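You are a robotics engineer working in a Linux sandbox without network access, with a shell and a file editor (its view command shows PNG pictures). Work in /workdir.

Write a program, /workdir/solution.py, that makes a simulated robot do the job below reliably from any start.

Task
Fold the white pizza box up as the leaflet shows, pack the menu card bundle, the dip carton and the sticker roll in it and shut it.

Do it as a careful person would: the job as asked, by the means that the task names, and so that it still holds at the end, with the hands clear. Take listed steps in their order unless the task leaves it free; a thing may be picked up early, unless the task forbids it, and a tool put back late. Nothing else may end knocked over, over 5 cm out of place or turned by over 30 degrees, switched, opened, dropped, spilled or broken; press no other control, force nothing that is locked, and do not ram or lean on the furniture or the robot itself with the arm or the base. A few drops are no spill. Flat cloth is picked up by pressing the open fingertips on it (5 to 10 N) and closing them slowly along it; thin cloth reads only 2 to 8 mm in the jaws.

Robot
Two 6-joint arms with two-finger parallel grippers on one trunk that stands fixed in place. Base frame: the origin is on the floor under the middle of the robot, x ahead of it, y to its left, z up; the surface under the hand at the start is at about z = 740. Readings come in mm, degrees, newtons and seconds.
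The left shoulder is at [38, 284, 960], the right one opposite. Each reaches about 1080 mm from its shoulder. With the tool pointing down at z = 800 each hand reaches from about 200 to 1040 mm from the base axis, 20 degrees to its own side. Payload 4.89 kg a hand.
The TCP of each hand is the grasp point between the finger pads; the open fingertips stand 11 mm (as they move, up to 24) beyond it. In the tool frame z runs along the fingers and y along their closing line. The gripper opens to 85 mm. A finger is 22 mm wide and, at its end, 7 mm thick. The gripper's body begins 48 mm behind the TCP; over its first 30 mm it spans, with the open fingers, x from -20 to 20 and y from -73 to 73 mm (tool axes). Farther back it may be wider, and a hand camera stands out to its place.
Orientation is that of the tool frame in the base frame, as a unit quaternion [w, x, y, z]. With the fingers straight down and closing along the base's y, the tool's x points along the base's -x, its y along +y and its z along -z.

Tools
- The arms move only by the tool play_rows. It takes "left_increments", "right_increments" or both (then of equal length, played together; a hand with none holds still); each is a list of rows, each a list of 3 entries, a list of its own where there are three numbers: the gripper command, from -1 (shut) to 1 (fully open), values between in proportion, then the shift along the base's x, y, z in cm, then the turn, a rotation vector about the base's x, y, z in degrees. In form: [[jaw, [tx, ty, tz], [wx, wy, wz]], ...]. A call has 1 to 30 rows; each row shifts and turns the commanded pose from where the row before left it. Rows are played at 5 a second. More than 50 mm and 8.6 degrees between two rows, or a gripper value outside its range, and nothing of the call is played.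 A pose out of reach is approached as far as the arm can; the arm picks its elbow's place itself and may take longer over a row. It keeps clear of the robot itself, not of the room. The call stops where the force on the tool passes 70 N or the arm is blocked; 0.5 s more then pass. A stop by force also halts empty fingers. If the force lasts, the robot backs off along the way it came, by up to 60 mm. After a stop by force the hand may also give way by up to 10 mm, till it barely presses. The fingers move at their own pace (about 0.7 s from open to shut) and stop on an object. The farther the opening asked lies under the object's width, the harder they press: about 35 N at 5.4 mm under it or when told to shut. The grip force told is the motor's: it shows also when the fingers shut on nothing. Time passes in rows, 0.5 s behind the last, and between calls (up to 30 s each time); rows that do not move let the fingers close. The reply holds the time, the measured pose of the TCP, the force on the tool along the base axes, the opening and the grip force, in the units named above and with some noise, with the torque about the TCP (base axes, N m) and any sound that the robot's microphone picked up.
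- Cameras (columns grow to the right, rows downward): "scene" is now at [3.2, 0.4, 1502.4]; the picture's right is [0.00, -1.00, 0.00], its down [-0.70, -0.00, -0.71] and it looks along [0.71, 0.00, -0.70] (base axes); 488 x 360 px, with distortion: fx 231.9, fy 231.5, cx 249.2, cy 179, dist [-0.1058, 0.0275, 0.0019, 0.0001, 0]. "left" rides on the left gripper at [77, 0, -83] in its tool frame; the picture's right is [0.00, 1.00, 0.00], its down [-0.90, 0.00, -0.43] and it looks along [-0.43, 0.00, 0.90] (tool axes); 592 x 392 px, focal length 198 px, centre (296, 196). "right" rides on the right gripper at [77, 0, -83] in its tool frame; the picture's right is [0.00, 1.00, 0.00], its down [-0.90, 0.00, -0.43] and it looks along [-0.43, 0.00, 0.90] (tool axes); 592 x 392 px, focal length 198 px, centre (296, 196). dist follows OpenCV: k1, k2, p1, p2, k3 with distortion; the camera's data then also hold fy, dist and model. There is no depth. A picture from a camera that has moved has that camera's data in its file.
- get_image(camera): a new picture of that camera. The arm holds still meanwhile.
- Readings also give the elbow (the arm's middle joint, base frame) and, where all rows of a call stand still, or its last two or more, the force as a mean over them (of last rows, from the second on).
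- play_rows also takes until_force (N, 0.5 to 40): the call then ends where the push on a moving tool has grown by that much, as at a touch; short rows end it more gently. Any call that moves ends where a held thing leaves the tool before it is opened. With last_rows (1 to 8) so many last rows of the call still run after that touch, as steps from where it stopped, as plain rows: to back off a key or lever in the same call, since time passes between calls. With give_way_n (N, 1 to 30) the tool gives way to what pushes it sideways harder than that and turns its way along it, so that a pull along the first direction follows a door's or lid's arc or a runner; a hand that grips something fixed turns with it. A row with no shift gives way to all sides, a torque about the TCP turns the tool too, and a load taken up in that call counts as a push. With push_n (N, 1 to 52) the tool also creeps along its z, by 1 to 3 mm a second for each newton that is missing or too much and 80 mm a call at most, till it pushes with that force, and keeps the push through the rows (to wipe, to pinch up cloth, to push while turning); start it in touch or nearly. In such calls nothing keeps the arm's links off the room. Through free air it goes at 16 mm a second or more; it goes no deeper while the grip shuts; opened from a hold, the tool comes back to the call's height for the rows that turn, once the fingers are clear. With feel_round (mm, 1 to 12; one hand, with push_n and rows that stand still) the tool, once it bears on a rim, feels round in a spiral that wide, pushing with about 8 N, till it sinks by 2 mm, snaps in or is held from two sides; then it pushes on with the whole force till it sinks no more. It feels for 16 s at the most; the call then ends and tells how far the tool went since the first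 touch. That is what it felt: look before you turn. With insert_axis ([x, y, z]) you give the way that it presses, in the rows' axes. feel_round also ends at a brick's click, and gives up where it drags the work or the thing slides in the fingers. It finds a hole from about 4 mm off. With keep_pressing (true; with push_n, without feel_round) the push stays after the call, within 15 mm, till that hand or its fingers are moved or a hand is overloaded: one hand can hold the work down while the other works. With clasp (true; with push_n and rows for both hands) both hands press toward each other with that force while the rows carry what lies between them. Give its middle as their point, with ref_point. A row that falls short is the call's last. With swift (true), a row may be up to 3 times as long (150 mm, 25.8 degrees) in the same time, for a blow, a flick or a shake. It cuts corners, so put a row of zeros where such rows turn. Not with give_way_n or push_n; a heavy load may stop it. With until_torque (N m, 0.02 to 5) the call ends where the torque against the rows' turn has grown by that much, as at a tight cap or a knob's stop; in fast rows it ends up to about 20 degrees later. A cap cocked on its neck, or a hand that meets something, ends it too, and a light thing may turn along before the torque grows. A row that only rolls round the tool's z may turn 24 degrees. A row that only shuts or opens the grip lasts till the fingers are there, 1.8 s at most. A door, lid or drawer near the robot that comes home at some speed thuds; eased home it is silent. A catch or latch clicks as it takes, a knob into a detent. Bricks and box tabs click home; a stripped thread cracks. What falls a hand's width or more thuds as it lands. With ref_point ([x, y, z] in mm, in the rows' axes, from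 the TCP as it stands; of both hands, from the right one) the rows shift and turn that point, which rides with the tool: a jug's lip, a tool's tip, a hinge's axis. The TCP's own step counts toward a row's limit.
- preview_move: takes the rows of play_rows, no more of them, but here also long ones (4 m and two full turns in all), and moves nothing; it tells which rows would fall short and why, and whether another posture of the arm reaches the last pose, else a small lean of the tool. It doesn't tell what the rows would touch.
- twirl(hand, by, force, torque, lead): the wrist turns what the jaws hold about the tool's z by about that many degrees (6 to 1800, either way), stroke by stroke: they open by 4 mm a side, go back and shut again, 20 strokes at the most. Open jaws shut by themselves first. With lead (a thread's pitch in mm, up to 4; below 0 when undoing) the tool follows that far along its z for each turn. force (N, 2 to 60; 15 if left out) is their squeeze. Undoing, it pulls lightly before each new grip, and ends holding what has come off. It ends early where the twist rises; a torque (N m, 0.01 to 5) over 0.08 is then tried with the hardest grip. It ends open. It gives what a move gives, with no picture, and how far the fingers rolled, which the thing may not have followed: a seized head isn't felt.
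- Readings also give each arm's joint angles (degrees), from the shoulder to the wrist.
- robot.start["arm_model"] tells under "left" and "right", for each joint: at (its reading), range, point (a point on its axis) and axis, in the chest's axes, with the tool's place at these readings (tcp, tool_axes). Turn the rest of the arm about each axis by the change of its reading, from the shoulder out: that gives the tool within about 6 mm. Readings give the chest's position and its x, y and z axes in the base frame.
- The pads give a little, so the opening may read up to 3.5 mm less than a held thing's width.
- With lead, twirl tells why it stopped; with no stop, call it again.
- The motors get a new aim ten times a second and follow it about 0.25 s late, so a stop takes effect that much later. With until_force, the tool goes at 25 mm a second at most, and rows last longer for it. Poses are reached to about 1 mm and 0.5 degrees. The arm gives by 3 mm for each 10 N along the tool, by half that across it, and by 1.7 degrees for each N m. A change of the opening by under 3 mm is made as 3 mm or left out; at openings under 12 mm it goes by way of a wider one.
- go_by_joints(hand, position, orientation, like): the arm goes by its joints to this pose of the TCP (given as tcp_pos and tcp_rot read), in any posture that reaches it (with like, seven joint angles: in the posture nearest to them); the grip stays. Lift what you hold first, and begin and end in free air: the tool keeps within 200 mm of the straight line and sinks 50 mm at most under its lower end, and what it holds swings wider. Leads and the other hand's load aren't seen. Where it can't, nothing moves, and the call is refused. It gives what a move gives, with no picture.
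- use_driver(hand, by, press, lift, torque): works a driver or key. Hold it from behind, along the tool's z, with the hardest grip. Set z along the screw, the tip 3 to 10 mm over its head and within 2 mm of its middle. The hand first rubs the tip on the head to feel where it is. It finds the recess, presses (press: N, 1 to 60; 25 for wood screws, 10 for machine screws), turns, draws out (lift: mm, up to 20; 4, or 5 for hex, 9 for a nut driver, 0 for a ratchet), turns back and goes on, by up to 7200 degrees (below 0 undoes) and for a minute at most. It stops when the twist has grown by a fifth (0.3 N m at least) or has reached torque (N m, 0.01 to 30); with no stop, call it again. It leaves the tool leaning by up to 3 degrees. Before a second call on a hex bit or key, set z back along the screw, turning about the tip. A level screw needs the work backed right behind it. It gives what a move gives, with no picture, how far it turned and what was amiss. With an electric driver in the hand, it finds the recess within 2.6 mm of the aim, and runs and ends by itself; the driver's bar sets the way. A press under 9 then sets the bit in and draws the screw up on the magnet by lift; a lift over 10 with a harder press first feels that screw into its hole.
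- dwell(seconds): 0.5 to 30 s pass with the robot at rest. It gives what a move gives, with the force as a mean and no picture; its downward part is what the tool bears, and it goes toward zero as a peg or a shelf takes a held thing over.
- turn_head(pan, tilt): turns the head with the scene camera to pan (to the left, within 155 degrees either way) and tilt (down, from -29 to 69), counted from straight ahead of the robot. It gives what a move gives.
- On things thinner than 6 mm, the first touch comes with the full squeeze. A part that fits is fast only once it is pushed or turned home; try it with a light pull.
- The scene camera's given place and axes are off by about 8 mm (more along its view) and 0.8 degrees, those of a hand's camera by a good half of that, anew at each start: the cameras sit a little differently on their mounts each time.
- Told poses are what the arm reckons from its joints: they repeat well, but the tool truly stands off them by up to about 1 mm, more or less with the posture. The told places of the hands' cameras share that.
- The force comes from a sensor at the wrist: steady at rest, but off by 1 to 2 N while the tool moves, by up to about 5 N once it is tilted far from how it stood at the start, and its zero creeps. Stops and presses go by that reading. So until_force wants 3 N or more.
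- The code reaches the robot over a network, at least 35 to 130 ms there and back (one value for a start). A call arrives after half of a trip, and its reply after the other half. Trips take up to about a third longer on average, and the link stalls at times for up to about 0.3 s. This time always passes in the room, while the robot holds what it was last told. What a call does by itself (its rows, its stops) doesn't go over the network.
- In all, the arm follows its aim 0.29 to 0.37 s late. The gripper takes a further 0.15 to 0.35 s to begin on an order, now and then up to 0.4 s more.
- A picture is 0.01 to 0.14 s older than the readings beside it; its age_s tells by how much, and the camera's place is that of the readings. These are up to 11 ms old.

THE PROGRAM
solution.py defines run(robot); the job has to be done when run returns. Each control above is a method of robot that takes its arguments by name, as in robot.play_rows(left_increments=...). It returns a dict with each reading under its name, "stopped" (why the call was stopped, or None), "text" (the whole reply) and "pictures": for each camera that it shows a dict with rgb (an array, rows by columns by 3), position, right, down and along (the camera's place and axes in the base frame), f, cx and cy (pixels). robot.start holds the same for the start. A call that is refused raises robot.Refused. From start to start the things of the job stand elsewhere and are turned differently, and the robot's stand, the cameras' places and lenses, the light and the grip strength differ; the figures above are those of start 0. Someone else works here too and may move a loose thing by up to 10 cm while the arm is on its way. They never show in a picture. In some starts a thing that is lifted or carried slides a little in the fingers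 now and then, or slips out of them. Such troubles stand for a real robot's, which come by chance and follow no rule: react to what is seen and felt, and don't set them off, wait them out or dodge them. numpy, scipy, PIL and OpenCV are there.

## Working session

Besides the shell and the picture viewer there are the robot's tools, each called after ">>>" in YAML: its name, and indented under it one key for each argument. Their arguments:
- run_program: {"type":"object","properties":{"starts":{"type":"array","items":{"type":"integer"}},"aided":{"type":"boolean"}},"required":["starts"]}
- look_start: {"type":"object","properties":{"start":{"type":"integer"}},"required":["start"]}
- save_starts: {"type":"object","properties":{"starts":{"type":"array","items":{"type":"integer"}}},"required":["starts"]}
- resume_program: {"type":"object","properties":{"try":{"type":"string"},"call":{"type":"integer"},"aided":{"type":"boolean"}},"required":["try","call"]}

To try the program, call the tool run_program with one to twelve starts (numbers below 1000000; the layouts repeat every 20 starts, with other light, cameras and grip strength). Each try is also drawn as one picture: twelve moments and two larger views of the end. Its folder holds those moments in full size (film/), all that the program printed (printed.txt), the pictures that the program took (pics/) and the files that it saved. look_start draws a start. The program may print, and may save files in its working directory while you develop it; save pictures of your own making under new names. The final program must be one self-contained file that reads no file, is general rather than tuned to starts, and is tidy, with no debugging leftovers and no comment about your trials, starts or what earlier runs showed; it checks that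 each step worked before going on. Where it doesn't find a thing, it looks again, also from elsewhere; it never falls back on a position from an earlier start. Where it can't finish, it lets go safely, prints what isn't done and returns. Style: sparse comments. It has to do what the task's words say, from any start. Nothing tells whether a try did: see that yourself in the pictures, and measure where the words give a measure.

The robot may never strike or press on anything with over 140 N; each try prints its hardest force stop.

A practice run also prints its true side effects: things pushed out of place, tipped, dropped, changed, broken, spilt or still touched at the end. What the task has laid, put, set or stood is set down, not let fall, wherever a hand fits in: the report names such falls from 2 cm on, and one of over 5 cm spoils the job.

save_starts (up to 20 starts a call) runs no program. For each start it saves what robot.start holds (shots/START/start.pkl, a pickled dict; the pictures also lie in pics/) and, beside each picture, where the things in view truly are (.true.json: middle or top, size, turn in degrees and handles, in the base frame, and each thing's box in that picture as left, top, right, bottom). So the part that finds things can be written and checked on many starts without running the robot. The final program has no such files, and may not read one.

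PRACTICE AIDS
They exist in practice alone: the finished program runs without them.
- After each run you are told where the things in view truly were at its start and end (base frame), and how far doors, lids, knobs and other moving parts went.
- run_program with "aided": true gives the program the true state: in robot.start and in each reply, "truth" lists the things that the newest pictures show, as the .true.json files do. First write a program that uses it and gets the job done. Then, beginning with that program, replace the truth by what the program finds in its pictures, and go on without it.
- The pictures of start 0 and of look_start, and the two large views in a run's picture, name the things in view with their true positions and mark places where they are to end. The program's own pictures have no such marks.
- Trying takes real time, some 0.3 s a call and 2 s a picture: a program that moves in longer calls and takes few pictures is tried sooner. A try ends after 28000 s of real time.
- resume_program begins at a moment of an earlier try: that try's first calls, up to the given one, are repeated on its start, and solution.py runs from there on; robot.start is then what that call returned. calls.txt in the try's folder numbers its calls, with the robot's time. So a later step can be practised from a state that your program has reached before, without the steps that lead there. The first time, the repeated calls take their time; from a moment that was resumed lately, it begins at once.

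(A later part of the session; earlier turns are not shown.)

```bash
cd /workdir && cat src/d_fold.py
```

```text
class Folder:
    """The steps of the leaflet. One hand holds the card down while the other folds."""

    def __init__(self, rig, eyes, make_room):
        self.rig, self.eyes, self.box, self.make_room = rig, eyes, eyes.box, make_room
        self.lid_hand, self.front_hand = HANDS[::self.box.sign]

    def at(self, place, tilt=UPRIGHT, opening=0, corner=ZERO, roll=0):
        """Goal that puts a corner of the fingertips at a place in the box frame."""
        box = self.box
        tcp = vec(*place) - tilt @ (corner - finger_length(opening) * Z)
        return box.world(tcp), box.axes @ tilt @ rot(Z, roll) @ DOWN @ np.diag([1, box.sign, 1]), opening

    def travel(self, goals, height=145):
        self.rig.travel(goals, self.box.origin[2] + height, self.box.origin[2] + 90)

    def viewpoint(self, hand, clear_of=None, height=190):
        side, y = (1, 240) if hand == self.lid_hand else (-1, -30)
        if clear_of is not None:
            y = side * max(side * y, side * clear_of + 140)
        return self.at((35, y, max(height, self.box.height() + 45 * (side > 0))), lean(6, 10 * side))

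    def withdraw(self, first):
        for hand in (first, other(first)):
            self.rig.lift([hand], 40)
            beside = self.box.local(self.rig.tip(other(hand)))[1]
            self.travel({hand: self.viewpoint(hand, beside)}, max(145, self.box.height() + 60))

    def inspect(self, names=(), height=190):
        """Look at the box with both hands; if it is not as expected, again from higher up."""
        for height, names in ((height, names), (290, names), (330, list(PANELS)[1:])):
            self.travel({h: self.viewpoint(h, height=height) for h in HANDS}, self.box.height() + 70)
            if self.eyes.look(HANDS, names):
                return
        raise Unfinished("the box cannot be made out")

    def step(self, what, action, names, done, height=190):
        for _ in range(TRIES):
            self.make_room()
            try:
                action()
            except Trouble:
                self.rig.let_go()
            self.inspect(names, height)
            if done():
                return
        raise Unfinished(what)

    def press(self, hand, place, tilt, newton, corner=ZERO, roll=0, height=145):
        """Come down on the card at that place and stay pressing."""
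        rig = self.rig
        p, R, w = self.at(place, tilt, 0, corner, roll)
        self.travel({hand: (p + 20 * Z, R, w)}, height)
        if not rig.move({hand: [(p - 12 * Z, R, w)]}, until_force=3) or abs(rig.pose(hand)[0][2] - p[2]) > 9:
            raise Trouble("the card is not under the hand")
        # The arm stretches outward as it bears down; drawing back keeps the card in place.
        back = np.append(ARM_AXIS[hand] - p[:2], 0)
        back *= 0.07 * newton / np.linalg.norm(back)
        rig.move({hand: [rig.shifted(hand, back * k) for k in (0.3, 0.6, 0.85, 1, 1)]},
                 push_n=newton, keep_pressing=True, insert_axis=[0, 0, -1])

    def glance(self, hand, names=()):
        """A look with one hand while the other holds the box."""
        held = self.rig.tip(other(hand))
        before = self.box.local(held)
        self.travel({hand: self.viewpoint(hand, before[1])})
        if not self.eyes.look([hand], names) or np.linalg.norm(self.box.local(held) - before) > 12:
            raise Trouble("the box has moved")

    def hold(self, hand, place, tilt, newton, corner=ZERO, roll=0):
        worker = other(hand)
        self.travel({worker: self.viewpoint(worker, place[1])})
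        self.press(hand, place, tilt, newton, corner, roll)
        self.glance(worker)

    def pry(self, hand, hinge, outward, length, roll, top=58):
        """Bite into a flat panel's edge and lever it up; it springs back to some 20 degrees."""
        rig, tilt = self.rig, rot(np.cross(Z, outward), 3)

        def edge(angle, bite, up):
            place = (vec(*hinge, 1.5 + up) + ((length - bite) * cosd(angle) + 1.5 * sind(angle)) * outward
                     + ((length - bite) * sind(angle) - 1.5 * cosd(angle)) * Z)
            return self.at(place, tilt, 0, -11 * outward, roll)

        def thrust(angle):
            return rig.force(hand) @ self.box.axes @ (outward * cosd(angle) + Z * sind(angle))

        def feel(bite):
            touched = rig.move({hand: [edge(0, bite, -7)]}, until_force=3)
            return rig.pose(hand)[0][2] - edge(0, bite, 0)[0][2] if touched else None

        self.travel({hand: edge(0, -7, 10)})
        level = feel(-7)
        if level is not None and level > -2:
            level = min(level, 1) - 2
        else:
            # No table under the finger: it has to come in above the table's edge, yet below the card's top.
            rig.move({hand: [edge(0, -7, 10), edge(0, 34, 10)]})
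            level = np.clip(feel(34) or 0, 1.5, 4.5) - 2.4
            rig.move({hand: [edge(0, 34, 10), edge(0, -7, 10), edge(0, -7, level)]})
        rig.move({hand: [edge(0, bite, level) for bite in (0, 4, 8, 11)]})
        bite = 11 + np.clip((27 - thrust(0)) / 2.3, 0, 7)
        rig.move({hand: [edge(0, bite, level)]})
        if thrust(0) < 14:
            raise Trouble("no hold on the panel's edge")
        rig.move({hand: [edge(a, bite - np.interp(a, [35, top], [0, 4]), level) for a in np.linspace(0, top, 11)[1:]]})
        raised = thrust(top - 8) > 4
        rig.move({hand: [edge(0.8 * top, 0, level), edge(0.55 * top, -8, level)]})
        if not raised:
            raise Trouble("the panel slid off the finger")

    def sweep(self, hand, hinge, outward, length, roll, start, top, seconds, aside=ZERO):
        """Push a raised panel over and hold it: the crease keeps some 0.6 of that angle."""
        def face(angle, gap=0.0):
            depth = np.interp(angle, [30, 90], [18, 13])
            radius, drop = (length - depth, 0) if angle > 90 else (length, depth)
            place = (vec(*hinge, 1.5) + (radius * cosd(angle) + 1.5 * sind(angle) + gap) * outward
                     + (radius * sind(angle) - 1.5 * cosd(angle) - drop) * Z)
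            place[2] = max(place[2], 4)
            return self.at(place + aside * np.clip((angle - 60) / 50, 0, 1), UPRIGHT, 0, -11 * outward, roll)

        begin = face(start, length * (1 - cosd(start)) + 6)
        if np.linalg.norm(begin[0] - self.rig.aim[hand][0]) > 60:
            self.travel({hand: begin})
        angles = np.linspace(start, top, int((top - start) / 10) + 2)
        self.rig.move({hand: [begin] + [face(a, np.interp(a, [start, 80], [-3, 0])) for a in angles]})
        self.rig.wait(seconds)
        p, R, w = face(min(70, 0.45 * top), 8)
        self.rig.move({hand: [face(a) for a in np.linspace(top, 95, 4)[1:]] + [(p + 35 * Z, R, w)]})

    def fold(self, name, holder, spot, hinge, outward, length, top, enough, roll=0, aside=ZERO):
        worker, angles = other(holder), self.box.angles
        extra = iter((0, 8, 14, 14))

        def action():
            self.hold(holder, (*spot, 3), lean(0, 25 if holder == self.lid_hand else -25), 50)
            start = min(angles[name], 60)
            if start < 18:
                self.pry(worker, hinge, outward, length, roll)
            more = next(extra) if start >= 60 else 0
            self.sweep(worker, hinge, outward, length, roll, max(start, 22), min(top + more, 180), 6, aside)
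            self.withdraw(worker)

        ears = [ear for ear, (parent, _) in PANELS.items() if parent == name]
        self.step(f"the {name} is not folded", action, [name, *ears], lambda: angles[name] >= enough)

    def sides(self):
        for word, s in SIDES:
            self.fold(f"{word} side", self.lid_hand, (-45 * s, 25), (86.5 * s, 20), s * X, 53.5, 160, 84, aside=-55 * Y)

    def wings_and_flap(self):
        for word, s in SIDES:
            self.fold(f"{word} wing", self.front_hand, (-45 * s, 220), (82 * s, 225), s * X, 44, 176, 94, aside=50 * Y)
        self.fold("flap", self.front_hand, (0, 200), (0, 317.7), Y, 44, 104, 42, roll=-90)

    def ear(self, side, end, wall):
        up, inward = vec(side * cosd(wall), 0, sind(wall)), vec(-side * sind(wall), 0, cosd(wall))

        def face(angle, radius=44, height=9):
            along = end * Y * cosd(angle) + inward * sind(angle)
            normal = end * Y * sind(angle) - inward * cosd(angle)
            level = vec(*normal[:2], 0) / np.linalg.norm(normal[:2])
            place = vec(side * 86.5, end * 88.2, 1.5) + height * up + radius * along + 1.5 * normal
            return self.at(place + level * (11 * abs(level[0]) + 9 * abs(level[1])))

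        hand = self.front_hand
        self.travel({hand: face(-45, 40, 20)}, 95)
        self.rig.move({hand: [face(a, 44, np.interp(a, [0, 90], [20, 9])) for a in np.linspace(-25, 155, 14)]})
        self.rig.wait(2)
        self.rig.move({hand: [face(a) for a in (135, 115, 95, 75, 62)]})
        self.rig.lift([hand], 60)

    def ears(self):
        angles = self.box.angles
        ears = {f"{word} {which} ear": (s, end, f"{word} side")
                for word, s in SIDES for which, end in (("front", -1), ("back", 1))}

        def action():
            self.hold(self.lid_hand, (0, 215, 3), lean(0, 15), 30, roll=-90)
            for name, (s, end, wall) in ears.items():
                if angles[name] < 70:
                    self.ear(s, end, angles[wall])
            self.withdraw(self.front_hand)

        self.step("the ears are not folded in", action, [*ears, *WALLS], lambda: min(angles[name] for name in ears) >= 70)

    def curl_front(self):
        """Raise the front panels and push them over, so that they stay curled inward."""
        rig, hand, angles = self.rig, self.front_hand, self.box.angles

        def finger(*path):
            return [self.at((0, y, z), corner=11 * Y, roll=90) for y, z in path]

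        if sum(angles[name] for name in CHAIN) < 15:
            self.pry(hand, (0, -148), -Y, 53.5, 90, top=60)
        else:
            self.travel({hand: finger((-215, 4))[0]})
        rig.move({hand: finger((-206, 4), (-196, 4), (-190, 14), (-183, 26), (-174, 38), (-163, 50), (-150, 60),
                               (-135, 68), (-120, 73), (-105, 76), (-90, 77), (-75, 77), (-60, 73))})
        rig.wait(4)
        rig.move({hand: finger((-90, 80), (-120, 88), (-150, 100))})
        self.glance(hand, CHAIN)

    def roll_front_in(self):
        """Pinch the front wall double over the ears, and press its tabs home from above."""
        rig, hand, helper, angles, x = self.rig, self.front_hand, self.lid_hand, self.box.angles, 45

        def straddle(y, z, tilt, opening):
            return self.at((x, y, z), lean(0, -tilt), opening, -opening / 2 * Y)

        def pinch(z, *openings):
            rig.move({hand: [self.at((x, -88, z), opening=opening) for opening in openings]})

        self.hold(helper, (0, 50, 3), lean(0, 25), 48)
        if angles["front wall"] < 30:
            self.curl_front()
        # The outer finger stands the front wall up, the inner one lays the inner wall over.
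        self.travel({hand: straddle(-212, 27, 40, 50)}, 135)
        way = [straddle(*key) for key in (
            (-165, 38, 40, 50), (-135, 42, 40, 50), (-115, 44, 40, 50), (-96, 45, 40, 50),
            (-95, 45, 28, 46), (-95, 43, 16, 40), (-95, 39, 7, 34), (-95, 32, 0, 30))]
        for goal in way:
            rig.move({hand: [goal]}, step=15)
        pinch(28, 20, 20, 20, 20, 0, 0, 0, 0)
        if rig.reading[hand + "_width"] > 26:
            rig.move({hand: [(p, R, 70) for p, R, _ in way[:0:-1]]}, step=15)
            return self.withdraw(hand)
        pinch(18, 0)
        pinch(18, 16, 16, 16, 16)
        pinch(12, 16)
        rig.grip(hand, 10)
        rig.lift([helper], 40)
        beside = self.at((-70, 10, 85), lean(-35, 12), corner=-11 * X)
        self.travel({helper: beside}, 90)
        self.press(helper, (-60, -87, 57), lean(-35, 12), 35, -11 * X, height=90)
        rig.grip(hand, 0)
        rig.grip(hand, 30)
        rig.lift([hand], 55)
        rig.lift([helper], 35)
        rig.move({helper: [beside]})
        self.withdraw(helper)

    def front(self):
        rig, hand, angles = self.rig, self.front_hand, self.box.angles

        def action():
            nonlocal seated
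            if angles["front wall"] < 86:
                return self.roll_front_in()
            self.press(hand, (0, -88, 56), UPRIGHT, 40, roll=90)
            rig.wait(1)
            self.withdraw(hand)
            seated = True

        rig.clicks, seated = 0, False
        self.step("the inner wall's tabs have not clicked home", action, [*CHAIN, *WALLS],
                  lambda: angles["front wall"] >= 86 and (rig.clicks >= 2 or seated))
        angles.update(dict.fromkeys([*CHAIN, "near front ear", "far front ear"], 90))

    def back_wall(self):
        """Stand the back wall up by the flap, then lay the lid back far enough to pack."""
        rig, hand, angles = self.rig, self.lid_hand, self.box.angles

        def pinch(angle, opening, out=0):
            slope = min(angle + angles["flap"], 125)
            place = BACK_HINGE + 226.2 * rot(X, angle) @ Y + (22 + out) * rot(X, slope) @ Y
            return self.at(place, rot(X, slope - 90) @ lean(-18, 0), opening)

        def action():
            self.hold(self.front_hand, (0, -10, 3), lean(-5, -14), 35)
            start = angles["back wall"] + 0.77 * angles["lid"]
            self.travel({hand: pinch(start, 34, 40)}, self.box.height() + 70)
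            rig.move({hand: [pinch(start, 34)] * 2 + [pinch(start, 0)] * 6})
            if rig.reading[hand + "_width"] < 1:
                raise Trouble("the flap is not in the jaws")
            rig.move({hand: [pinch(a, 0) for a in np.linspace(start, 90, 19)]})
            rig.move({hand: [pinch(a, 0) for a in np.linspace(85, 16, 12)]})
            rig.wait(3)
            rig.move({hand: [pinch(16, 34)] * 5 + [pinch(20, 34, 45)]})
            angles["back wall"] = 22
            self.withdraw(hand)

        self.step("the back wall is not folded", action, LID, lambda: angles["back wall"] >= 9)

    def shut(self):
        rig, hand, tucker, angles = self.rig, self.lid_hand, self.front_hand, self.box.angles

        def push(wall, lid, radius, tilt=30, opening=85):
            place = BACK_HINGE + rot(X, wall) @ (53 * Y + rot(X, lid) @ vec(0, radius, -1.5))
            place[2] = max(place[2], 16 + opening * sind(tilt))
            return self.at(place, lean(0, tilt), opening, -(opening / 2 + 6.5) * Y)

        def corner(lid):
            """One finger on the lid, the other against the back wall."""
            return push(90, lid, 81.7 / sind(lid))

        def tuck(lid, flap, radius, gap=0):
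            place = BACK_HINGE + 53 * Z + rot(X, 90 + lid) @ (173.2 * Y + rot(X, flap) @ vec(0, radius, -1.5 - gap))
            return self.at(place, lean(0, -40), 0, vec(0, 9.5, 2.5))

        def action():
            self.hold(tucker, (0, -88, 55), lean(0, -45), 25, -6.5 * Y)
            start, bend, flap = angles["back wall"], angles["lid"], angles["flap"]
            self.travel({hand: push(start - 8, bend, 235, 42, 0)}, self.box.height() + 70)
            closing = [(start - 8, bend, 160, 42, 0)] + [(wall, max(lid, bend), *rest) for wall, lid, *rest in (
                (20, 0, 158, 42, 0), (35, 0, 155, 40, 40), (50, 0, 150, 40), (70, 5, 130, 40), (85, 10, 105, 35),
                (90, 20, 85), (90, 35, 78), (90, 50, 78)) if wall > start]
            rig.move({hand: [push(*key) for key in closing]}, step=15)
            rig.lift([tucker], 22)
            rig.move({tucker: [self.at((0, -150, 100), lean(0, -45))]}, step=15)
            rig.move({hand: [push(90, 60, 78), push(90, 67, 82)]}, step=10)
            rig.move({tucker: [tuck(65, flap, 58, 20)] * int(flap < 40) + [tuck(65, flap, 26, 22), tuck(65, flap, 24, 6)]})
            rig.move({tucker: [tuck(65, f, 24) for f in np.linspace(flap + 10, 118, 9)], hand: [corner(67)]}, step=8)
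            down = ((68, 24), (71, 23), (74, 21), (77, 19), (80, 16))
            rig.move({tucker: [tuck(lid, 118, r) for lid, r in down], hand: [corner(lid + 1) for lid, _ in down]}, step=12)
            rig.move({tucker: [rig.shifted(tucker, self.box.axes @ vec(0, -12, 4)), self.at((0, -130, 100), lean(0, -40))]}, step=10)
            rig.move({hand: [corner(84), corner(87), corner(89)]}, step=8)
            rig.wait(1)
            rig.move({hand: [rig.shifted(hand, self.box.axes @ vec(0, 8, 10)), rig.shifted(hand, self.box.axes @ vec(0, 60, 120))]})

        self.step("the lid is not shut", action, LID,
                  lambda: angles["back wall"] >= 80 and angles["back wall"] + angles["lid"] >= 173, height=250)
```

```bash
cd /workdir && cat src/c_eyes.py; ls dev; cat dev/build dev/sum dev/last; cat dev/watch.py dev/shim.py
```

```text
CELL = 8
GRID = np.stack(np.meshgrid(np.arange(0, 1400, CELL), np.arange(-1100, 1100, CELL), TABLE, indexing="ij"), -1)[:, :, 0]


class View:
    """A picture from a hand's camera, with maps of how warm its pixels are beside the blue table."""

    BLUE = np.float32([92, 108, 125])
    FINGERS = np.array([(-32, 10), (32, 10), (45, 65), (95, 75), (290, 200), (-290, 200), (-95, 75), (-45, 65)])

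    def __init__(self, rig, hand, mount):
        picture = rig.call("get_image", camera=hand)["pictures"][hand]
        self.hand, self.mount = hand, mount
        self.position = vec(*picture["position"])
        self.axes = np.array([picture[axis] for axis in ("right", "down", "along")], float)
        self.focal, self.centre = picture["f"], vec(picture["cx"], picture["cy"])
        self.rgb = picture["rgb"].astype(np.float32)
        self.clear = self.unhidden(*rig.pose(other(hand)))
        pixels = self.rgb[self.clear & (self.rgb[..., 2] > 50) & (self.rgb[..., 2] > self.rgb[..., 1])]
        relative = (self.rgb + 1) / np.float32(np.median(pixels, axis=0) if len(pixels) > 2000 else self.BLUE)
        self.balanced = relative * self.BLUE
        red, green, blue = cv2.split(relative)
        self.table = (abs(red / blue - 1) < 0.2) & (abs(green / blue - 1) < 0.12) & (blue > 0.4) & self.clear
        warmth = red - np.maximum(green, (green + blue) / 2)
        tint = warmth / (red + 0.3)
        vivid = cv2.morphologyEx(np.uint8(red > 1.9 * blue), cv2.MORPH_OPEN, np.ones((4, 4)))
        foreign = (cv2.dilate(vivid, np.ones((3, 3))) > 0) | (red < 0.8)
        self.warmth = warmth * (1 - vivid)
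        self.card = np.where(foreign, -1, np.clip((tint - 0.09) * 25, -1, 1)) * self.clear
        self.brown = cv2.morphologyEx(cv2.GaussianBlur(tint, (0, 0), 0.8), cv2.MORPH_TOPHAT, np.ones((9, 9))) * self.clear

    def unhidden(self, p, R):
        """Mask of what neither this hand's shut fingers nor the other hand cover."""
        mask = np.ones(self.rgb.shape[:2], np.uint8)
        cv2.fillPoly(mask, [np.int32(self.FINGERS + self.centre)], 0)
        balls = [(0, 0, z, np.clip(30 - 0.6 * z, 25, 62)) for z in range(20, -400, -25)] + [(x, 0, -97, 30) for x in (-45, 50, 80)]
        for *place, radius in balls:
            centre = p + R @ place
            depth = (centre - self.position) @ self.axes[2]
            if depth > radius + 10:
                corners = centre + radius * np.vstack([self.axes, -self.axes])
                cv2.fillConvexPoly(mask, cv2.convexHull(np.int32(self.project(corners))), 0)
        return mask > 0

    def project(self, points, mount=None):
        mount = self.mount if mount is None else mount
        local = ((points - self.position) @ self.axes.T - mount[:3]) @ rot(mount[3:])
        return np.clip(self.centre + self.focal * local[..., :2] / np.maximum(local[..., 2:], 1), -5000, 5000)

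    def coloured(self, thing):
        hue, saturation, value = cv2.split(cv2.cvtColor(self.balanced, cv2.COLOR_RGB2HSV))
        low, high = thing.hues
        strong = saturation > np.where(self.rgb.max(axis=2) > 240, 0.18, thing.saturation)
        return np.uint8(((hue - low) % 360 < (high - low) % 360) & strong & (value > 28) & self.clear)

    def sample(self, image, pixels):
        pixels = np.float32(pixels)
        flat = pixels.reshape(-1, 1, 2) if pixels.ndim == 2 else pixels
        return cv2.remap(np.float32(image), flat, None, cv2.INTER_LINEAR).reshape(pixels.shape[:-1])

    def silhouette(self, solids):
        mask = np.zeros(self.rgb.shape[:2], np.uint8)
        pixels = np.int32(16 * self.project(np.vstack(solids)))
        for corners in np.split(pixels, np.cumsum([len(solid) for solid in solids])[:-1]):
            cv2.fillConvexPoly(mask, cv2.convexHull(corners), 1, shift=4)
        return mask

    def overlap(self, image, solids):
        mask = self.silhouette(solids)
        return cv2.mean(image, mask)[0] * cv2.countNonZero(mask)

    def edges(self, box, reach):
        """Points on the box's outline: panel, flat place, pixel found and outward normal."""
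        panels, flat, tangents = RIM
        here, ahead, above = (self.project(box.folded(panels, flat + d)) for d in (ZERO, tangents, Z))
        normals = (ahead - here) @ [[0, 1], [-1, 0]]
        normals /= np.linalg.norm(normals, axis=1, keepdims=True) + 1e-9
        mask = self.silhouette(box.solids())
        normals *= np.where(self.sample(mask, here + 4 * normals) > 0.5, -1, 1)[:, None]
        flat = flat + np.sign(((above - here) * normals).sum(axis=1))[:, None] * Z * CARD / 2
        here = self.project(box.folded(panels, flat))
        steps = np.arange(-reach - 1, reach + 1.1, 0.5)
        across = here[:, None] + steps[:, None] * normals[:, None]
        inside = self.sample(mask, across)
        keep = (inside[:, steps >= 2].max(axis=1) < 0.5) & (self.sample(self.clear, across).min(axis=1) > 0.99)
        profile = self.sample(self.warmth, across)
        drop = np.maximum(profile[:, :-4] - profile[:, 4:], 0)
        near = abs(steps[2:-2] - steps[2:-2][drop.argmax(axis=1), None]) <= 1.5
        weight = near * drop ** 2 + 1e-12
        found = here + normals * (weight @ steps[2:-2] / weight.sum(axis=1))[:, None]
        sharp = keep & (drop.max(axis=1) > 0.06)
        return panels[sharp], flat[sharp], found[sharp], normals[sharp], keep.sum()


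def climb(score, start, steps, halvings):
    """Pattern search for the best score."""
    best, value = np.array(start, float), score(start)
    for scale in 0.5 ** np.arange(halvings + 1):
        for _ in range(15):
            before = value
            for step in np.vstack([np.diag(steps), -np.diag(steps)]) * scale:
                trial = score(best + step)
                if trial > value:
                    best, value = best + step, trial
            if value == before:
                break
    return best, value


def chart(views, images, height=0):
    """The sum of these maps of the pictures, laid out on the table's grid."""
    return sum(view.sample(image, view.project(GRID + height * Z)) for view, image in zip(views, images))


class Eyes:
    """Keeps the model of the box in step with what the hands' cameras show."""

    def __init__(self, rig):
        self.rig, self.box, self.latest = rig, None, []
        self.table_edge = 0
        self.mounts = {hand: np.zeros(6) for hand in HANDS}

    def views(self, hands):
        self.latest = [View(self.rig, hand, self.mounts[hand]) for hand in hands]
        return list(self.latest)

    def find_blank(self, views):
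        """Match the flat outline against a map of the table; True if it stands out."""
        card, half = np.clip(chart(views, [view.card for view in views]), -1, 1), 48
        best = (0,)
        for yaw in range(0, 360, 5):
            shape = np.zeros((2 * half + 1,) * 2, np.uint8)
            for solid in Box(0, 0, yaw).solids():
                cv2.fillConvexPoly(shape, cv2.convexHull(np.int32(np.round(solid[:, 1::-1] / CELL) + half)), 1)
            band = cv2.dilate(shape, np.ones((7, 7))) - shape
            match = cv2.matchTemplate(card, np.float32(shape / shape.sum() - band / band.sum()), cv2.TM_CCORR)
            i, j = np.unravel_index(match.argmax(), match.shape)
            best = max(best, (match.max(), *GRID[i + half, j + half, :2], yaw))
        self.box = Box(*best[1:]) if best[0] > 1 else None
        return self.box is not None

    def polish(self, views, names=(), reaches=(6, 4, 3), calibrate=False):
        """Fit the outline by least squares; returns the share of it that lies on edges."""
        box = self.box
        mounts = list(self.mounts.values()) if calibrate else []
        guess = np.concatenate([box.pose(), [box.angles[name] for name in names], np.zeros(6 * len(mounts))])
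        spread = np.concatenate([[50, 50, 20], [8] * len(names), [3, 3, 5, 0.4, 0.4, 0.4] * len(mounts)])

        def take(values):
            box.put(*values[:3])
            box.angles.update(zip(names, values[3:]))
            for mount, error in zip(mounts, values[3 + len(names):].reshape(-1, 6)):
                mount[:] = error

        def misses(values):
            take(values)
            return np.concatenate([((view.project(box.folded(panels, flat)) - found) * normals).sum(axis=1)
                                   for view, (panels, flat, found, normals, _) in zip(views, edges)])

        def residuals(values):
            miss = misses(values)
            return np.append(miss / np.sqrt(1 + abs(miss) / 0.7), (values - guess) / spread)

        values = np.concatenate([guess[:3 + len(names)], *mounts])
        for reach in reaches:
            edges = [view.edges(box, reach) for view in views]
            values = least_squares(residuals, values, x_scale=spread, max_nfev=12).x
            miss = misses(values)
        return (abs(miss) < 1.5).sum() / max(60, sum(edge[-1] for edge in edges))

    def agreement(self, views, names=()):
        """How much card the outline covers, and how brown the named panels' cut edges are."""
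        solids = self.box.solids()
        score = sum(view.overlap(view.card, solids) for view in views)
        for name in names:
            if name.endswith("ear"):
                top = self.box.folded(name, np.linspace(*PANELS[name][1][-2:], 12))
                score += sum(1500 * view.sample(view.brown, view.project(top)).mean() for view in views)
        return score

    def shift_to(self, views):
        def score(pose):
            self.box.put(*pose)
            return self.agreement(views)

        self.box.put(*climb(score, self.box.pose(), (12, 12, 3), 2)[0])

    def bend_to(self, views, names):
        angles, results = self.box.angles, []

        def score(name, angle):
            angles[name] = angle
            return self.agreement(views, [name])

        for start in ({name: angles[name] for name in names}, dict.fromkeys(names, 0), dict.fromkeys(names, 90)):
            angles.update(start)
            for name in 2 * names:
                low = -75 if name.endswith("ear") else -8
                rough = max(range(low, 121, 8), key=lambda angle: score(name, angle))
                angles[name] = max(np.arange(rough - 6, rough + 7, 2.0), key=lambda angle: score(name, angle))
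            results.append((self.agreement(views, names), len(results), dict(angles)))
        angles.update(max(results)[2])

    def look(self, hands, names=()):
        """Measure the box's place and the named creases anew; True if the model fits."""
        views, names = self.views(hands), list(names)
        for _ in range(3):
            if names:
                self.bend_to(views, names)
            self.shift_to(views)
            self.quality = self.polish(views, names)
            if self.quality > 0.8:
                break
        return self.quality > 0.55

    def find(self, thing, views, within=None):
        """Fit the thing's shape to patches of its colour, within that far of its last place; True if one fits."""
        colours = [view.coloured(thing) for view in views]
        evidence = [np.float32(1.2 * colour - 0.2 * view.clear - 0.8 * view.table) for view, colour in zip(views, colours)]
        ground = [np.uint8(view.table | (view.silhouette(self.box.solids()) > colour) & view.clear)
                  for view, colour in zip(views, colours)]
        clear = [np.uint8(view.clear) for view in views]

        def total(images, grow=0):
            return sum(view.overlap(image, [thing.solid(grow)]) for view, image in zip(views, images))

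        def score(pose):
            thing.pose, thing.level = pose, self.box.support(pose)
            return total(evidence)

        patches = chart(views, colours, 0.7 * thing.size[2]) / np.maximum(chart(views, clear, 0.7 * thing.size[2]), 1)
        peaks = cv2.blur(patches, (7, 7)) - 2 * cv2.blur(patches, (19, 19))
        peaks[GRID[..., 0] < self.table_edge] = -2
        if within:
            peaks[np.linalg.norm(GRID[..., :2] - thing.pose[:2], axis=2) > within] = -2
        best = (0, thing.pose, thing.level)
        for _ in range(3):
            x, y, _ = GRID.reshape(-1, 3)[peaks.argmax()]
            peaks[np.hypot(GRID[..., 0] - x, GRID[..., 1] - y) < 60] = -1
            pose = max((vec(x, y, yaw) for yaw in range(0, thing.symmetry, 15)), key=score)
            pose, _ = climb(score, pose, (8, 8, 8 * (thing.symmetry >= 90)), 4)
            fill = score(pose) / max(total(clear), 250)
            alone = (total(ground, 16) - total(ground, 6)) / max(total(clear, 16) - total(clear, 6), 1)
            if fill > 0.25 and alone > 0.55 and fill + alone > best[0]:
                best = (fill + alone, pose, thing.level)
        thing.pose, thing.level = best[1:]
        self.rating = best[0]
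        return best[0] > 0


_res.py
aided1.py
arm.py
build
clear.py
dry.py
e1.py
e10.py
e11.py
e2.py
e3.py
e4.py
e5.py
e6.py
e7.py
e8.py
e9.py
last
lib0.py
lib1.py
lib2.py
load.py
off.py
reg.py
regf.py
res.py
shim.py
sum
t1.py
t2.py
watch.py
#!/bin/bash
# dev/build [extra files]: final parts, then dev logging if any file is given ("-" = logging only)
cd /workdir; cat src/a_base.py src/b_model.py src/c_eyes.py src/d_fold.py src/e_pack.py > solution.py
if [ $# -gt 0 ]; then cat dev/shim.py dev/watch.py >> solution.py; for f in "$@"; do [ "$f" != - ] && cat $f >> solution.py; done; fi
python -c "import ast;ast.parse(open('solution.py').read())"; wc -l solution.py
#!/bin/bash
# dev/sum n: short digest of the newest n runs
for d in $(ls -d /workdir/runs/* | tail -${1:-1}); do echo "== $(basename $d) $(tail -1 $d/printed.txt | cut -c1-100)"
python - $d <<'P'
import sys,re
L=[re.sub(' +',' ',l.rstrip()) for l in open(sys.argv[1]+'/log.txt')]
out=[]
for l in L:
    if l.startswith('look'):
        m=re.match(r'look#(\d+) t(\d+) q([\d.]+) \[(.*?)\] ?(\[.*?\])?(.*)',l); q=float(m[3]); rest=m[6].strip()
        err=max([abs(float(x)) for x in (m[5] or '[0]')[1:-1].split()])
        if q<0.8 or err>2: out.append(f'!#{m[1]} t{m[2]} q{q} {m[5]} {rest}')
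        elif rest: out.append(f't{m[2]} '+re.sub(r'(wt|iw)-?\d+(\(-?\d+\))? ','',rest))
    elif l.startswith(' find'):
        w=l.split()
        if float(w[3])<1.3 and (w[2]!="2" or float(w[3])>0): out.append(l[:40])
    elif l.startswith('blank'): out.append(re.sub(r'(room \[.*?\] \d+).*',r'\1',l))
    elif l.startswith(' grip') or 'held thing left' in l and l.startswith('STOP'): pass
    elif 'click' in l: out.append('click'*l.count('click'))
    else: out.append('\n   '+l[:150]+'\n  ')
print('  ',' | '.join(out))
P
done
#!/bin/bash
# dev/last [n]: logs of the newest n runs
for d in $(ls -d /workdir/runs/* | tail -${1:-1}); do echo "== $d"; cut -c1-300 $d/log.txt | sed -e 's/  */ /g'; grep -A12 Traceback $d/printed.txt | tail -6; done
# logs what the program sees against the truth (when aided), and records the pictures
import time
_View=View.__init__
def _vinit(s,rig,hand,mount):
    got={}
    class R:
        pose=rig.pose
        def call(_,c,**k): got['r']=rig.call(c,**k); return got['r']
    _View(s,R(),hand,mount); p=dict(got['r']['pictures'][hand]); p['png']=cv2.imencode('.png',p.pop('rgb'))[1]
    try: pose=true_pose()
    except Exception: pose=None
    SHOTS.append(dict(tag='',hand=hand,pic=p,poses={h:(*rig.pose(h),rig.reading[h+'_width']) for h in HANDS},truth=pickle.loads(pickle.dumps(TRUE)),seen=list(SEEN),t=rig.reading['t'],pose=pose,mount=mount.copy()))
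    with open('shots.pkl','ab') as f: pickle.dump(SHOTS[-1],f)
View.__init__=_vinit
def short(n): return ''.join(w[0] for w in n.split()) if ' ' in n else n
_look=Eyes.look
def look(s,hands,names=()):
    r=_look(s,hands,names); T=true_angles(s.box.sign); d=''
    if SHOTS[-1]['pose'] is not None: d=s.box.pose()-SHOTS[-1]['pose']; d[2]=wrap(d[2])
    if len(hands)>1 or s.quality<0.8 or (len(d) and abs(d).max()>1.5):
        log('look#%d t%d q%.2f'%(len(SHOTS)-len(hands),s.rig.reading['t'],s.quality),s.box.pose().round(),d,*['%s%.0f'%(short(n),s.box.angles[n])+('(%.0f)'%T[n] if n in T else '') for n in names])
    return r
Eyes.look=look
_find=Eyes.find
def find(s,th,views,within=None):
    was=th.pose; r=_find(s,th,views,within); d=''
    if r and th.name in SEEN:
        t=TRUE[th.name]; d=th.pose-[*t['centre'][:2],t['yaw']]; d[2]=wrap(d[2],th.symmetry)*(th.symmetry>20)
    moved=r and (was is None or np.hypot(*(th.pose-was)[:2])>8)
    if moved and was is not None: log('MOVED',th.name.split()[0],was.round(),th.pose.round(),'level %.0f'%(th.level-740),d)
    if moved or len(views)==1 or not r or s.rating<1.3 or (len(d) and abs(d).max()>4): log(' find#%d'%(len(SHOTS)-1),th.name.split()[0],len(views),'%.2f'%s.rating,(s.box.local(vec(*th.pose[:2],0))[:2].round() if s.box.support(th.pose)>741 else th.pose.round()) if r else None,d)
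    return r
Eyes.find=find
_wp=Packer.working_place
def wp(s):
    r=_wp(s); g=s.needed(r); log('blank',s.box.pose(),'edge',s.edge,'target',r,'room',[int(least(g,t.solid())) for t in s.things],int(s.fixed[g==0].min()),*s.eyes.mounts.values()); return r
Packer.working_place=wp
_grip=Rig.grip
def grip(s,h,w):
    _grip(s,h,w)
    if w>40: log('  grip',h,w,s.reading[h+'_width'],s.reading[h+'_finger_force'],'z%.1f'%(s.tip(h)[2]-740),s.force(h))
Rig.grip=grip
Unfinished.__init__=lambda s,*a: (log('UNFINISHED',*a),Exception.__init__(s,*a))[1]
import pickle, builtins
np.set_printoptions(precision=1,suppress=True,linewidth=200)
def log(*a):
    with open('log.txt','a') as f: builtins.print(*a,file=f)
TRUE={}; SEEN=[]
def note(r):
    if r.get('truth'):
        SEEN[:]=[t['name'].replace('white pizza box ','') for t in r['truth']]
        for n,t in zip(SEEN,r['truth']): TRUE[n]=t
_call=Rig.call
def call(s,control,**k):
    r=_call(s,control,**k); note(r)
    if control!='get_image':
        extra=[l for l in r['text'].split('\n') if l and not l.startswith(('left_','right_','t:','chest','head','left joints','right joints','stopped','pictures','stops so far'))]
        if extra: log('  >>',r.get('t'),[e[:150] for e in extra])
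        if r.get('stopped') and ('until_force' not in k or 'held' in r['stopped']): log('STOP',r['t'],r['stopped'][:110])
    return r
Rig.call=call
def true_pose():
    T=TRUE; c=vec(*T['white pizza box']['centre'][:2]); a=np.radians(T['white pizza box']['yaw'])
    M={'left side':(-86.5,0),'right side':(86.5,0),'front wall':(0,-91.5),'back wall':(0,91.5)}
    if 'back wall' in SEEN and abs(T['back wall']['now'])<1: M.update({'lid':(0,144.5)})
    P=[(M[n],T[n]['pivot'][:2]) for n in M if n in SEEN]+[((0,0),c)]
    m,p=np.array([q[0] for q in P],float),np.array([q[1] for q in P],float)
    dm,dp=m-m.mean(0),p-p.mean(0)
    if len(P)>2: a=np.arctan2((dm[:,0]*dp[:,1]-dm[:,1]*dp[:,0]).sum(),(dm*dp).sum())
    R=np.array([[np.cos(a),-np.sin(a)],[np.sin(a),np.cos(a)]])
    return vec(*(p.mean(0)-R@m.mean(0)),np.degrees(a))
def true_angles(sign,only=None):
    out={}
    for n,t in TRUE.items():
        if 'now' in t and (only is None or n in only):
            a,b=('near','far')[::sign]
            out[n.replace('left',a).replace('right',b).replace('lid wing','wing').replace('lid flap','flap')]=t['now']
    return out
def brief(A): return ' '.join((''.join(w[0] for w in n.split()) if ' ' in n else n)+'=%.0f'%a for n,a in A.items())
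def show(rig,tag,names=(),hands=HANDS,sign=1):
    A=true_angles(sign)
    log(tag,'t',rig.reading['t'],*[f"| {h[0]} e{rig.pose(h)[0]-rig.aim[h][0]} F{vec(*rig.reading[h+'_force'])} w{rig.reading[h+'_width']}" for h in hands],'|',brief({n:A[n] for n in names if n in A}))
SHOTS=[]
def record(rig,hand,tag):
    r=rig.call('get_image',camera=hand); p=dict(r['pictures'][hand])
    p['png']=cv2.imencode('.png',p.pop('rgb'))[1]
    SHOTS.append(dict(tag=tag,hand=hand,pic=p,poses={h:(*rig.pose(h),rig.reading[h+'_width']) for h in HANDS},truth=pickle.loads(pickle.dumps(TRUE)),seen=list(SEEN),t=rig.reading['t'],pose=true_pose()))
    with open('shots.pkl','ab') as f: pickle.dump(SHOTS[-1],f)
def trace(names,box):
    _move=Rig.move
    def move(s,paths,*a,**k):
        r=_move(s,paths,*a,**k); A=true_angles(box.sign); tp=true_pose()
        log('t%.0f'%s.reading['t'],*['%s %s F%s w%.0f'%(h[0],box.local(s.tip(h)).round().astype(int),(s.force(h)@box.axes).round().astype(int),s.reading[h+'_width']) for h in paths],brief({n:A[n] for n in names if n in A}),'box',box.local(vec(*tp[:2],0))[:2].round().astype(int),'%.0f'%wrap(tp[2]-box.yaw)); return r
    Rig.move=move
Trouble.__init__=lambda s,*a: (log('TROUBLE',*a),Exception.__init__(s,*a))[1]
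```

```bash
cd /workdir && ls runs | tail -12; for d in runs/057_start17 runs/057_start13; do echo == $d; cut -c1-250 $d/log.txt | sed -e 's/  */ /g' | head -50; done; cat dev/arm.py dev/clear.py dev/dry.py; ls runs/057_start17 runs/057_start17/film
```

```text
055_start3
056_start11
056_start12
056_start8
056_start9
057_start10
057_start12
057_start13
057_start14
057_start15
057_start17
057_start19
== runs/057_start17
 find#9 menu 10 1.71 [867. 409. 5.] [-2. 1. 0.]
 find#9 dip 10 1.87 [ 565. -262. 15.] [2. 0. 1.]
 find#9 sticker 10 1.73 [ 690. -314. 0.] [ 1.5 0.5 -0. ]
blank [755.3 -0.3 32. ] edge 504.0 target [700.3 -70. 0. ] room [100, 0, 0] 48 [ 0.6 1. 0.8 0.3 0.4 -0.2] [ 1.5 1.1 -2.2 -0.7 0.2 -0.4]
look#10 t22 q0.97 [755. -0. 32.] [0.9 0.7 0.1]
 find#11 dip 2 0.00 None 
 find#11 sticker 2 0.00 None 
 find#12 dip 1 1.80 [ 564. -262. 14.] [0.5 0. 0.5]
 grip right 47.0 49.6 5.8 z8.9 [0.1 1. 0.8]
 grip right 57.6 58.0 0.0 z10.7 [0. 0.3 1.1]
look#13 t43 q0.97 [755. -0. 32.] [0.8 0.8 0.1]
 find#14 dip 2 0.00 None 
 find#14 dip 2 0.00 None 
 >> 45.3 ['right hand out of reach, approached as far as the arm can: row 2 (row 2: joint 3 at its end (1 is at the shoulder); short by 37.0 mm and 0.0 degrees)']
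 find#16 dip 2 0.00 None 
 >> 46.5 ['right hand out of reach, approached as far as the arm can: row 1 (row 1: joint 3 at its end (1 is at the shoulder); short by 34.0 mm and 0.0 degrees)']
 find#18 dip 2 0.00 None 
 >> 48.8 ['right hand out of reach, approached as far as the arm can: row 6 (row 6: the arm would meet the other arm; short by 5.0 mm and 0.0 degrees)']
 find#20 menu 2 0.00 None 
 >> 51.1 ['left hand out of reach, approached as far as the arm can: row 4 (row 4: the arm would meet the other arm; short by 7.0 mm and 1.0 degrees)']
STOP 51.1 stopped in row 5 (right hand): the force on the tool passed its limit at 89 N (the readings are from after the
TROUBLE stopped in row 5 (right hand): the force on the tool passed its limit at 89 N (the readings are from after the stop) (hand on the other arm); the commanded pose is now the measured one
 grip right 68.0 67.9 0.1 z209.3 [0.5 0.9 0.4]
STOP 54.7 stopped in row 2 (right hand): the force on the tool passed its limit at 111 N (the readings are from after th
TROUBLE stopped in row 2 (right hand): the force on the tool passed its limit at 111 N (the readings are from after the stop) (hand on the other arm); the commanded pose is now the measured one
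== runs/057_start13
 find#9 menu 10 1.76 [599. 460. 154.] [ 1. -2. -1.]
 find#9 dip 10 1.83 [ 824. -276. 24.] [ 0.5 -3. 0.5]
 find#9 sticker 10 1.76 [ 724. -303. 0.] [ 1. -2. 0.]
blank [727.3 90.7 320.6] edge 504.0 target [672.3 -30. 360. ] room [59, 39, 16] 51 [ 1.2 -1.5 5.1 0.2 -0.3 0.3] [-3.6 -5.1 5.3 -0.2 0.7 0.1]
 >> 22.9 ['left hand out of reach, approached as far as the arm can: row 7 (row 7: joint 3 at its end (1 is at the shoulder); short by 37.0 mm and 6.0 degrees)']
look#10 t22 q0.98 [727. 91. 321.] [-0.2 -1.2 -0. ]
 find#11 menu 2 0.00 None 
TROUBLE the blank is not under the hands
 >> 35.3 ['left hand out of reach, approached as far as the arm can: row 4 (row 4: joint 3 at its end (1 is at the shoulder); short by 32.0 mm and 2.0 degrees)']
look#12 t35 q0.97 [728. 91. 321.] [ 0.5 -1.3 -0.1]
 find#13 menu 2 0.00 None 
TROUBLE something is in the hand's way
 >> 44.6 ['left hand out of reach, approached as far as the arm can: row 3 (row 3: joint 3 at its end (1 is at the shoulder); short by 34.0 mm and 2.0 degrees)']
look#14 t44 q0.97 [728. 91. 321.] [ 0.5 -1.3 -0.1]
 find#15 menu 2 0.00 None 
TROUBLE something is in the hand's way
 >> 53.0 ['left hand out of reach, approached as far as the arm can: row 3 (row 3: joint 3 at its end (1 is at the shoulder); short by 34.0 mm and 3.0 degrees)']
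look#16 t53 q0.97 [728. 91. 321.] [ 0.6 -1.2 -0. ]
 find#17 menu 2 0.00 None 
 find#17 dip 2 1.76 [ 822. -276. 19.] [-1. -2.5 -5. ]
TROUBLE something is in the hand's way
 >> 61.3 ['left hand out of reach, approached as far as the arm can: row 3 (row 3: joint 3 at its end (1 is at the shoulder); short by 34.0 mm and 3.0 degrees)']
look#18 t61 q0.97 [728. 91. 321.] [ 0.7 -1.3 -0.1]
 find#19 menu 2 0.00 None 
TROUBLE something is in the hand's way
 >> 69.3 ['left hand out of reach, approached as far as the arm can: row 3 (row 3: joint 3 at its end (1 is at the shoulder); short by 34.0 mm and 3.0 degrees)']
look#20 t69 q0.97 [728. 91. 321.] [ 0.3 -1.3 -0. ]
 find#21 menu 2 0.00 None 
TROUBLE something is in the hand's way
 >> 77.2 ['left hand out of reach, approached as far as the arm can: row 3 (row 3: joint 3 at its end (1 is at the shoulder); short by 34.0 mm and 3.0 degrees)']
look#22 t77 q0.97 [728. 91. 321.] [ 0.4 -1.4 -0. ]
 find#23 menu 2 0.00 None 
 find#23 dip 2 1.81 [ 823. -278. 24.] [ 0. -4.5 0. ]
TROUBLE something is in the hand's way
 >> 85.0 ['left hand out of reach, approached as far as the arm can: row 3 (row 3: joint 3 at its end (1 is at the shoulder); short by 34.0 mm and 3.0 degrees)']
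look#24 t85 q0.97 [727. 91. 321.] [ 0.1 -1.1 -0. ]
 find#25 menu 2 0.00 None 
 find#25 dip 2 1.78 [ 822. -275. 19.] [-1. -2. -5.]
TROUBLE something is in the hand's way
 >> 93.0 ['left hand out of reach, approached as far as the arm can: row 3 (row 3: joint 3 at its end (1 is at the shoulder); short by 34.0 mm and 3.0 degrees)']
look#26 t93 q0.97 [728. 91. 321.] [ 0.5 -1.3 -0. ]
 find#27 menu 2 0.00 None 
TROUBLE something is in the hand's way
 >> 101.0 ['left hand out of reach, approached as far as the arm can: row 3 (row 3: joint 3 at its end (1 is at the shoulder); short by 34.0 mm and 3.0 degrees)']
look#28 t101 q0.97 [728. 91. 321.] [ 0.4 -1.4 -0. ]
 find#29 menu 2 0.00 None 
 find#29 dip 2 1.82 [ 822. -276. 19.] [-1. -2.5 -5. ]
TROUBLE something is in the hand's way
 >> 108.9 ['left hand out of reach, approached as far as the arm can: row 3 (row 3: joint 3 at its end (1 is at the shoulder); short by 34.0 mm and 3.0 degrees)']
look#30 t108 q0.97 [728. 91. 321.] [ 0.5 -1.3 -0. ]
import numpy as np, pickle, json
from scipy.spatial.transform import Rotation as Rot
S=pickle.load(open('/workdir/shots/16/start.pkl','rb')); MOD=S['arm_model']; IDX=[0,1,3,4,5,6]
def fk(h,q):
    m=MOD[h]; R=np.eye(3); t=np.array([0,0,960.]); P=[];A=[]
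    for k,i in enumerate(IDX):
        a=np.array(m['axis'][i]);p=np.array(m['point'][i]); P.append(R@p+t); A.append(R@a)
        r=Rot.from_rotvec(a/np.linalg.norm(a)*(q[k]-m['at'][i]),degrees=True).as_matrix()
        t=t+R@(p-r@p); R=R@r
    return R@np.array(m['tcp'])+t,R@np.array(m['tool_axes']).T,np.array(P),np.array(A)
def ik(h,p,R,q=None):
    q=np.array([MOD[h]['at'][i] for i in IDX],float) if q is None else q.copy()
    for it in range(100):
        p0,R0,P,A=fk(h,q)
        e=np.r_[p-p0,200*Rot.from_matrix(R@R0.T).as_rotvec()]
        if np.linalg.norm(e)<0.3: break
        J=np.r_[np.cross(A,p0-P).T,200*A.T]
        d=np.degrees(J.T@np.linalg.solve(J@J.T+25*np.eye(6),e)); q+=d*min(1,20/np.abs(d).max())
    return q,np.linalg.norm(e)
def seg(a,b,r,name):
    n=int(np.linalg.norm(b-a)/max(r*.5,5))+2
    return [(*(a+(b-a)*k),r,name) for k in np.linspace(0,1,n)]
NAMES=['upper','elbow','fore','w1','w2','w3','grip','cam','finger']
def body(h,p,R,w=0,q=None):
    q,e=ik(h,p,R,q); p0,R0,P,A=fk(h,q)
    n=P[4]-P[3]; n/=np.linalg.norm(n); x,y,z=R.T
    el=P[2]; o=seg(P[1],el+131*n,56,0)+seg(el-10*n,el+160*n,60,1)+seg(el,P[3],42,2)+seg(P[3]-20*n,P[3]+70*n,43,3)
    d=P[5]-P[4]; d/=np.linalg.norm(d)
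    o+=seg(P[4]-20*d,P[4]+50*d,43,4)+seg(P[5]-20*z,p-150*z,43,5)+seg(p-150*z,p-100*z,40,6)
    o+=seg(p-65*z-45*y,p-65*z+45*y,22,6)+seg(p-100*z+40*x,p-100*z+82*x,20,7)+seg(p-100*z-36*x,p-100*z-37*x,20,7)
    for s in (-1,1): o+=seg(p+14*z+s*(w/2+2)*y,p-15*z+s*(w/2+4)*y,11,8)+seg(p-15*z+s*(w/2+4)*y,p-55*z+s*55*y,14,8)
    return np.array(o),q,e
def gap(a,b):
    D=np.linalg.norm(a[:,None,:3]-b[None,:,:3],axis=2)-a[:,None,3]-b[None,:,3]
    i,j=np.unravel_index(D.argmin(),D.shape)
    return D[i,j],NAMES[int(a[i,4])]+'-'+NAMES[int(b[j,4])]
def truth(i):
    T={}
    for c in ('scene','left','right'):
        for t in json.load(open(f'/workdir/shots/{i}/pics/000_{c}.true.json'))['things']: T[t['name'].replace('white pizza box ','')]=t
    return T
import sys; sys.path.insert(0,'/workdir/dev')
from arm import *
exec(open('/workdir/dev/lib2.py').read())
LAY=[(*truth(i)['white pizza box']['centre'][:2],truth(i)['white pizza box']['yaw']) for i in range(20)]
def job(l):
    j=Job.__new__(Job); j.table=740.; j.place(*l); return j
def check(f,lay=LAY):
    out=[]
    for l in lay:
        j=job(l); worst=(1e9,'')
        for pair in f(j):
            B={h:body(h,*p) for h,p in pair.items()}
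            g=gap(B['left'][0],B['right'][0])
            for h in B:
                q=B[h][1]
                if B[h][2]>1: g=(-999,'reach')
                elif abs(q[5])>173: g=(-998,'roll')
            worst=min(worst,g)
        out.append(worst)
    return ' '.join('%d'%g[0] for g in out)+' | '+str(min(out)[1])
"""Dry run of solution.py's motions with a fake robot; reports arm clearance and reach."""
import sys; sys.path.insert(0,'/workdir/dev')
from arm import *
G={}; exec(''.join(open('/workdir/src/'+f).read() for f in ('a_base.py','b_model.py','d_fold.py')),G); globals().update(G)
class Thrust:
    def __matmul__(s,o): return s if o.ndim==2 else 25.
Rig.force=lambda s,h: Thrust()
def Big(): return [0,0,0]
class Fake:
    def __init__(s):
        s.P={'left':[vec(600,300,1100),DOWN,0],'right':[vec(600,-300,1100),DOWN,0]}; s.trace=[]; s.tag=''; s.start=s.reply()
    def reply(s,stop=None):
        r={'text':'heard: click, click','stopped':stop}
        for h,(p,R,w) in s.P.items():
            q=Rot.from_matrix(R).as_quat(); r[h+'_tcp_pos']=p; r[h+'_tcp_rot']=[q[3],*q[:3]]; r[h+'_width']=max(w,3); r[h+'_force']=Big()
        return r
    def dwell(s,seconds): return s.reply()
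    def play_rows(s,until_force=None,**k):
        rows={h:k[h+'_increments'] for h in HANDS if h+'_increments' in k}
        for i in range(len(next(iter(rows.values())))):
            for h in rows:
                j,t,w=rows[h][i]; assert np.linalg.norm(t)<5 and np.linalg.norm(w)<8.6; P=s.P[h]; s.P[h]=[P[0]+10*vec(*t),rot(w)@P[1],(j+1)*42.5]
            s.trace.append((s.tag,dict(s.P)))
        if until_force==10: until_force=None
        if until_force:
            for h in rows: s.P[h][0]=s.P[h][0]+6*Z
        return s.reply('touch' if until_force else None)
class E:
    def __init__(s,box): s.box=box
    def look(s,hands,names=()):
        if len(hands)==2 or names:
            for n in names: s.box.angles[n]={'flap':55,'back wall':18,'lid':0}.get(n,100 if 'wing' in n else 88)
        return {n:s.box.angles[n] for n in names}
    def front_stands(s): s.box.angles.update(dict.fromkeys(CHAIN,90)); return True
    def lid_is_shut(s): return True
def dry(x,y,yaw,every=2):
    f=Fake(); rig=Rig(f); F=Folder(rig,E(Box(x,y,yaw))); F.travel({h:F.viewpoint(h) for h in HANDS})
    for n in ('sides','ears','front','wings_and_flap','back_wall','shut'): f.tag=n; getattr(F,n)()
    q={h:None for h in HANDS}; last={}; B={}; worst={}
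    for i,(tag,P) in enumerate(f.trace[::every]):
        for h in HANDS:
            if h not in last or last[h] is not P[h]: B[h]=body(h,*P[h],q[h]); q[h]=B[h][1]; last[h]=P[h]
        g=gap(B['left'][0],B['right'][0])
        for h in HANDS:
            if B[h][2]>1: g=(-900-B[h][2],'reach '+h)
            elif abs(q[h][5])>173: g=(-800,'roll '+h)
        if tag not in worst or g[0]<worst[tag][0]: worst[tag]=(g[0],g[1],{h[0]:F.box.local(P[h][0]).round().astype(int).tolist() for h in HANDS})
    return worst
if __name__=='__main__':
    for t,w in dry(*map(float,sys.argv[1:4])).items(): print(t,'%.0f'%w[0],*w[1:])
runs/057_start17:
calls.txt
film
film.png
log.txt
pics
printed.txt
shots.pkl
solution.py

runs/057_start17/film:
00_0s.png
01_6s.png
02_14s.png
03_14s.png
04_22s.png
05_28s.png
06_34s.png
07_40s.png
08_45s.png
09_45s.png
10_51s.png
11_56s.png
```

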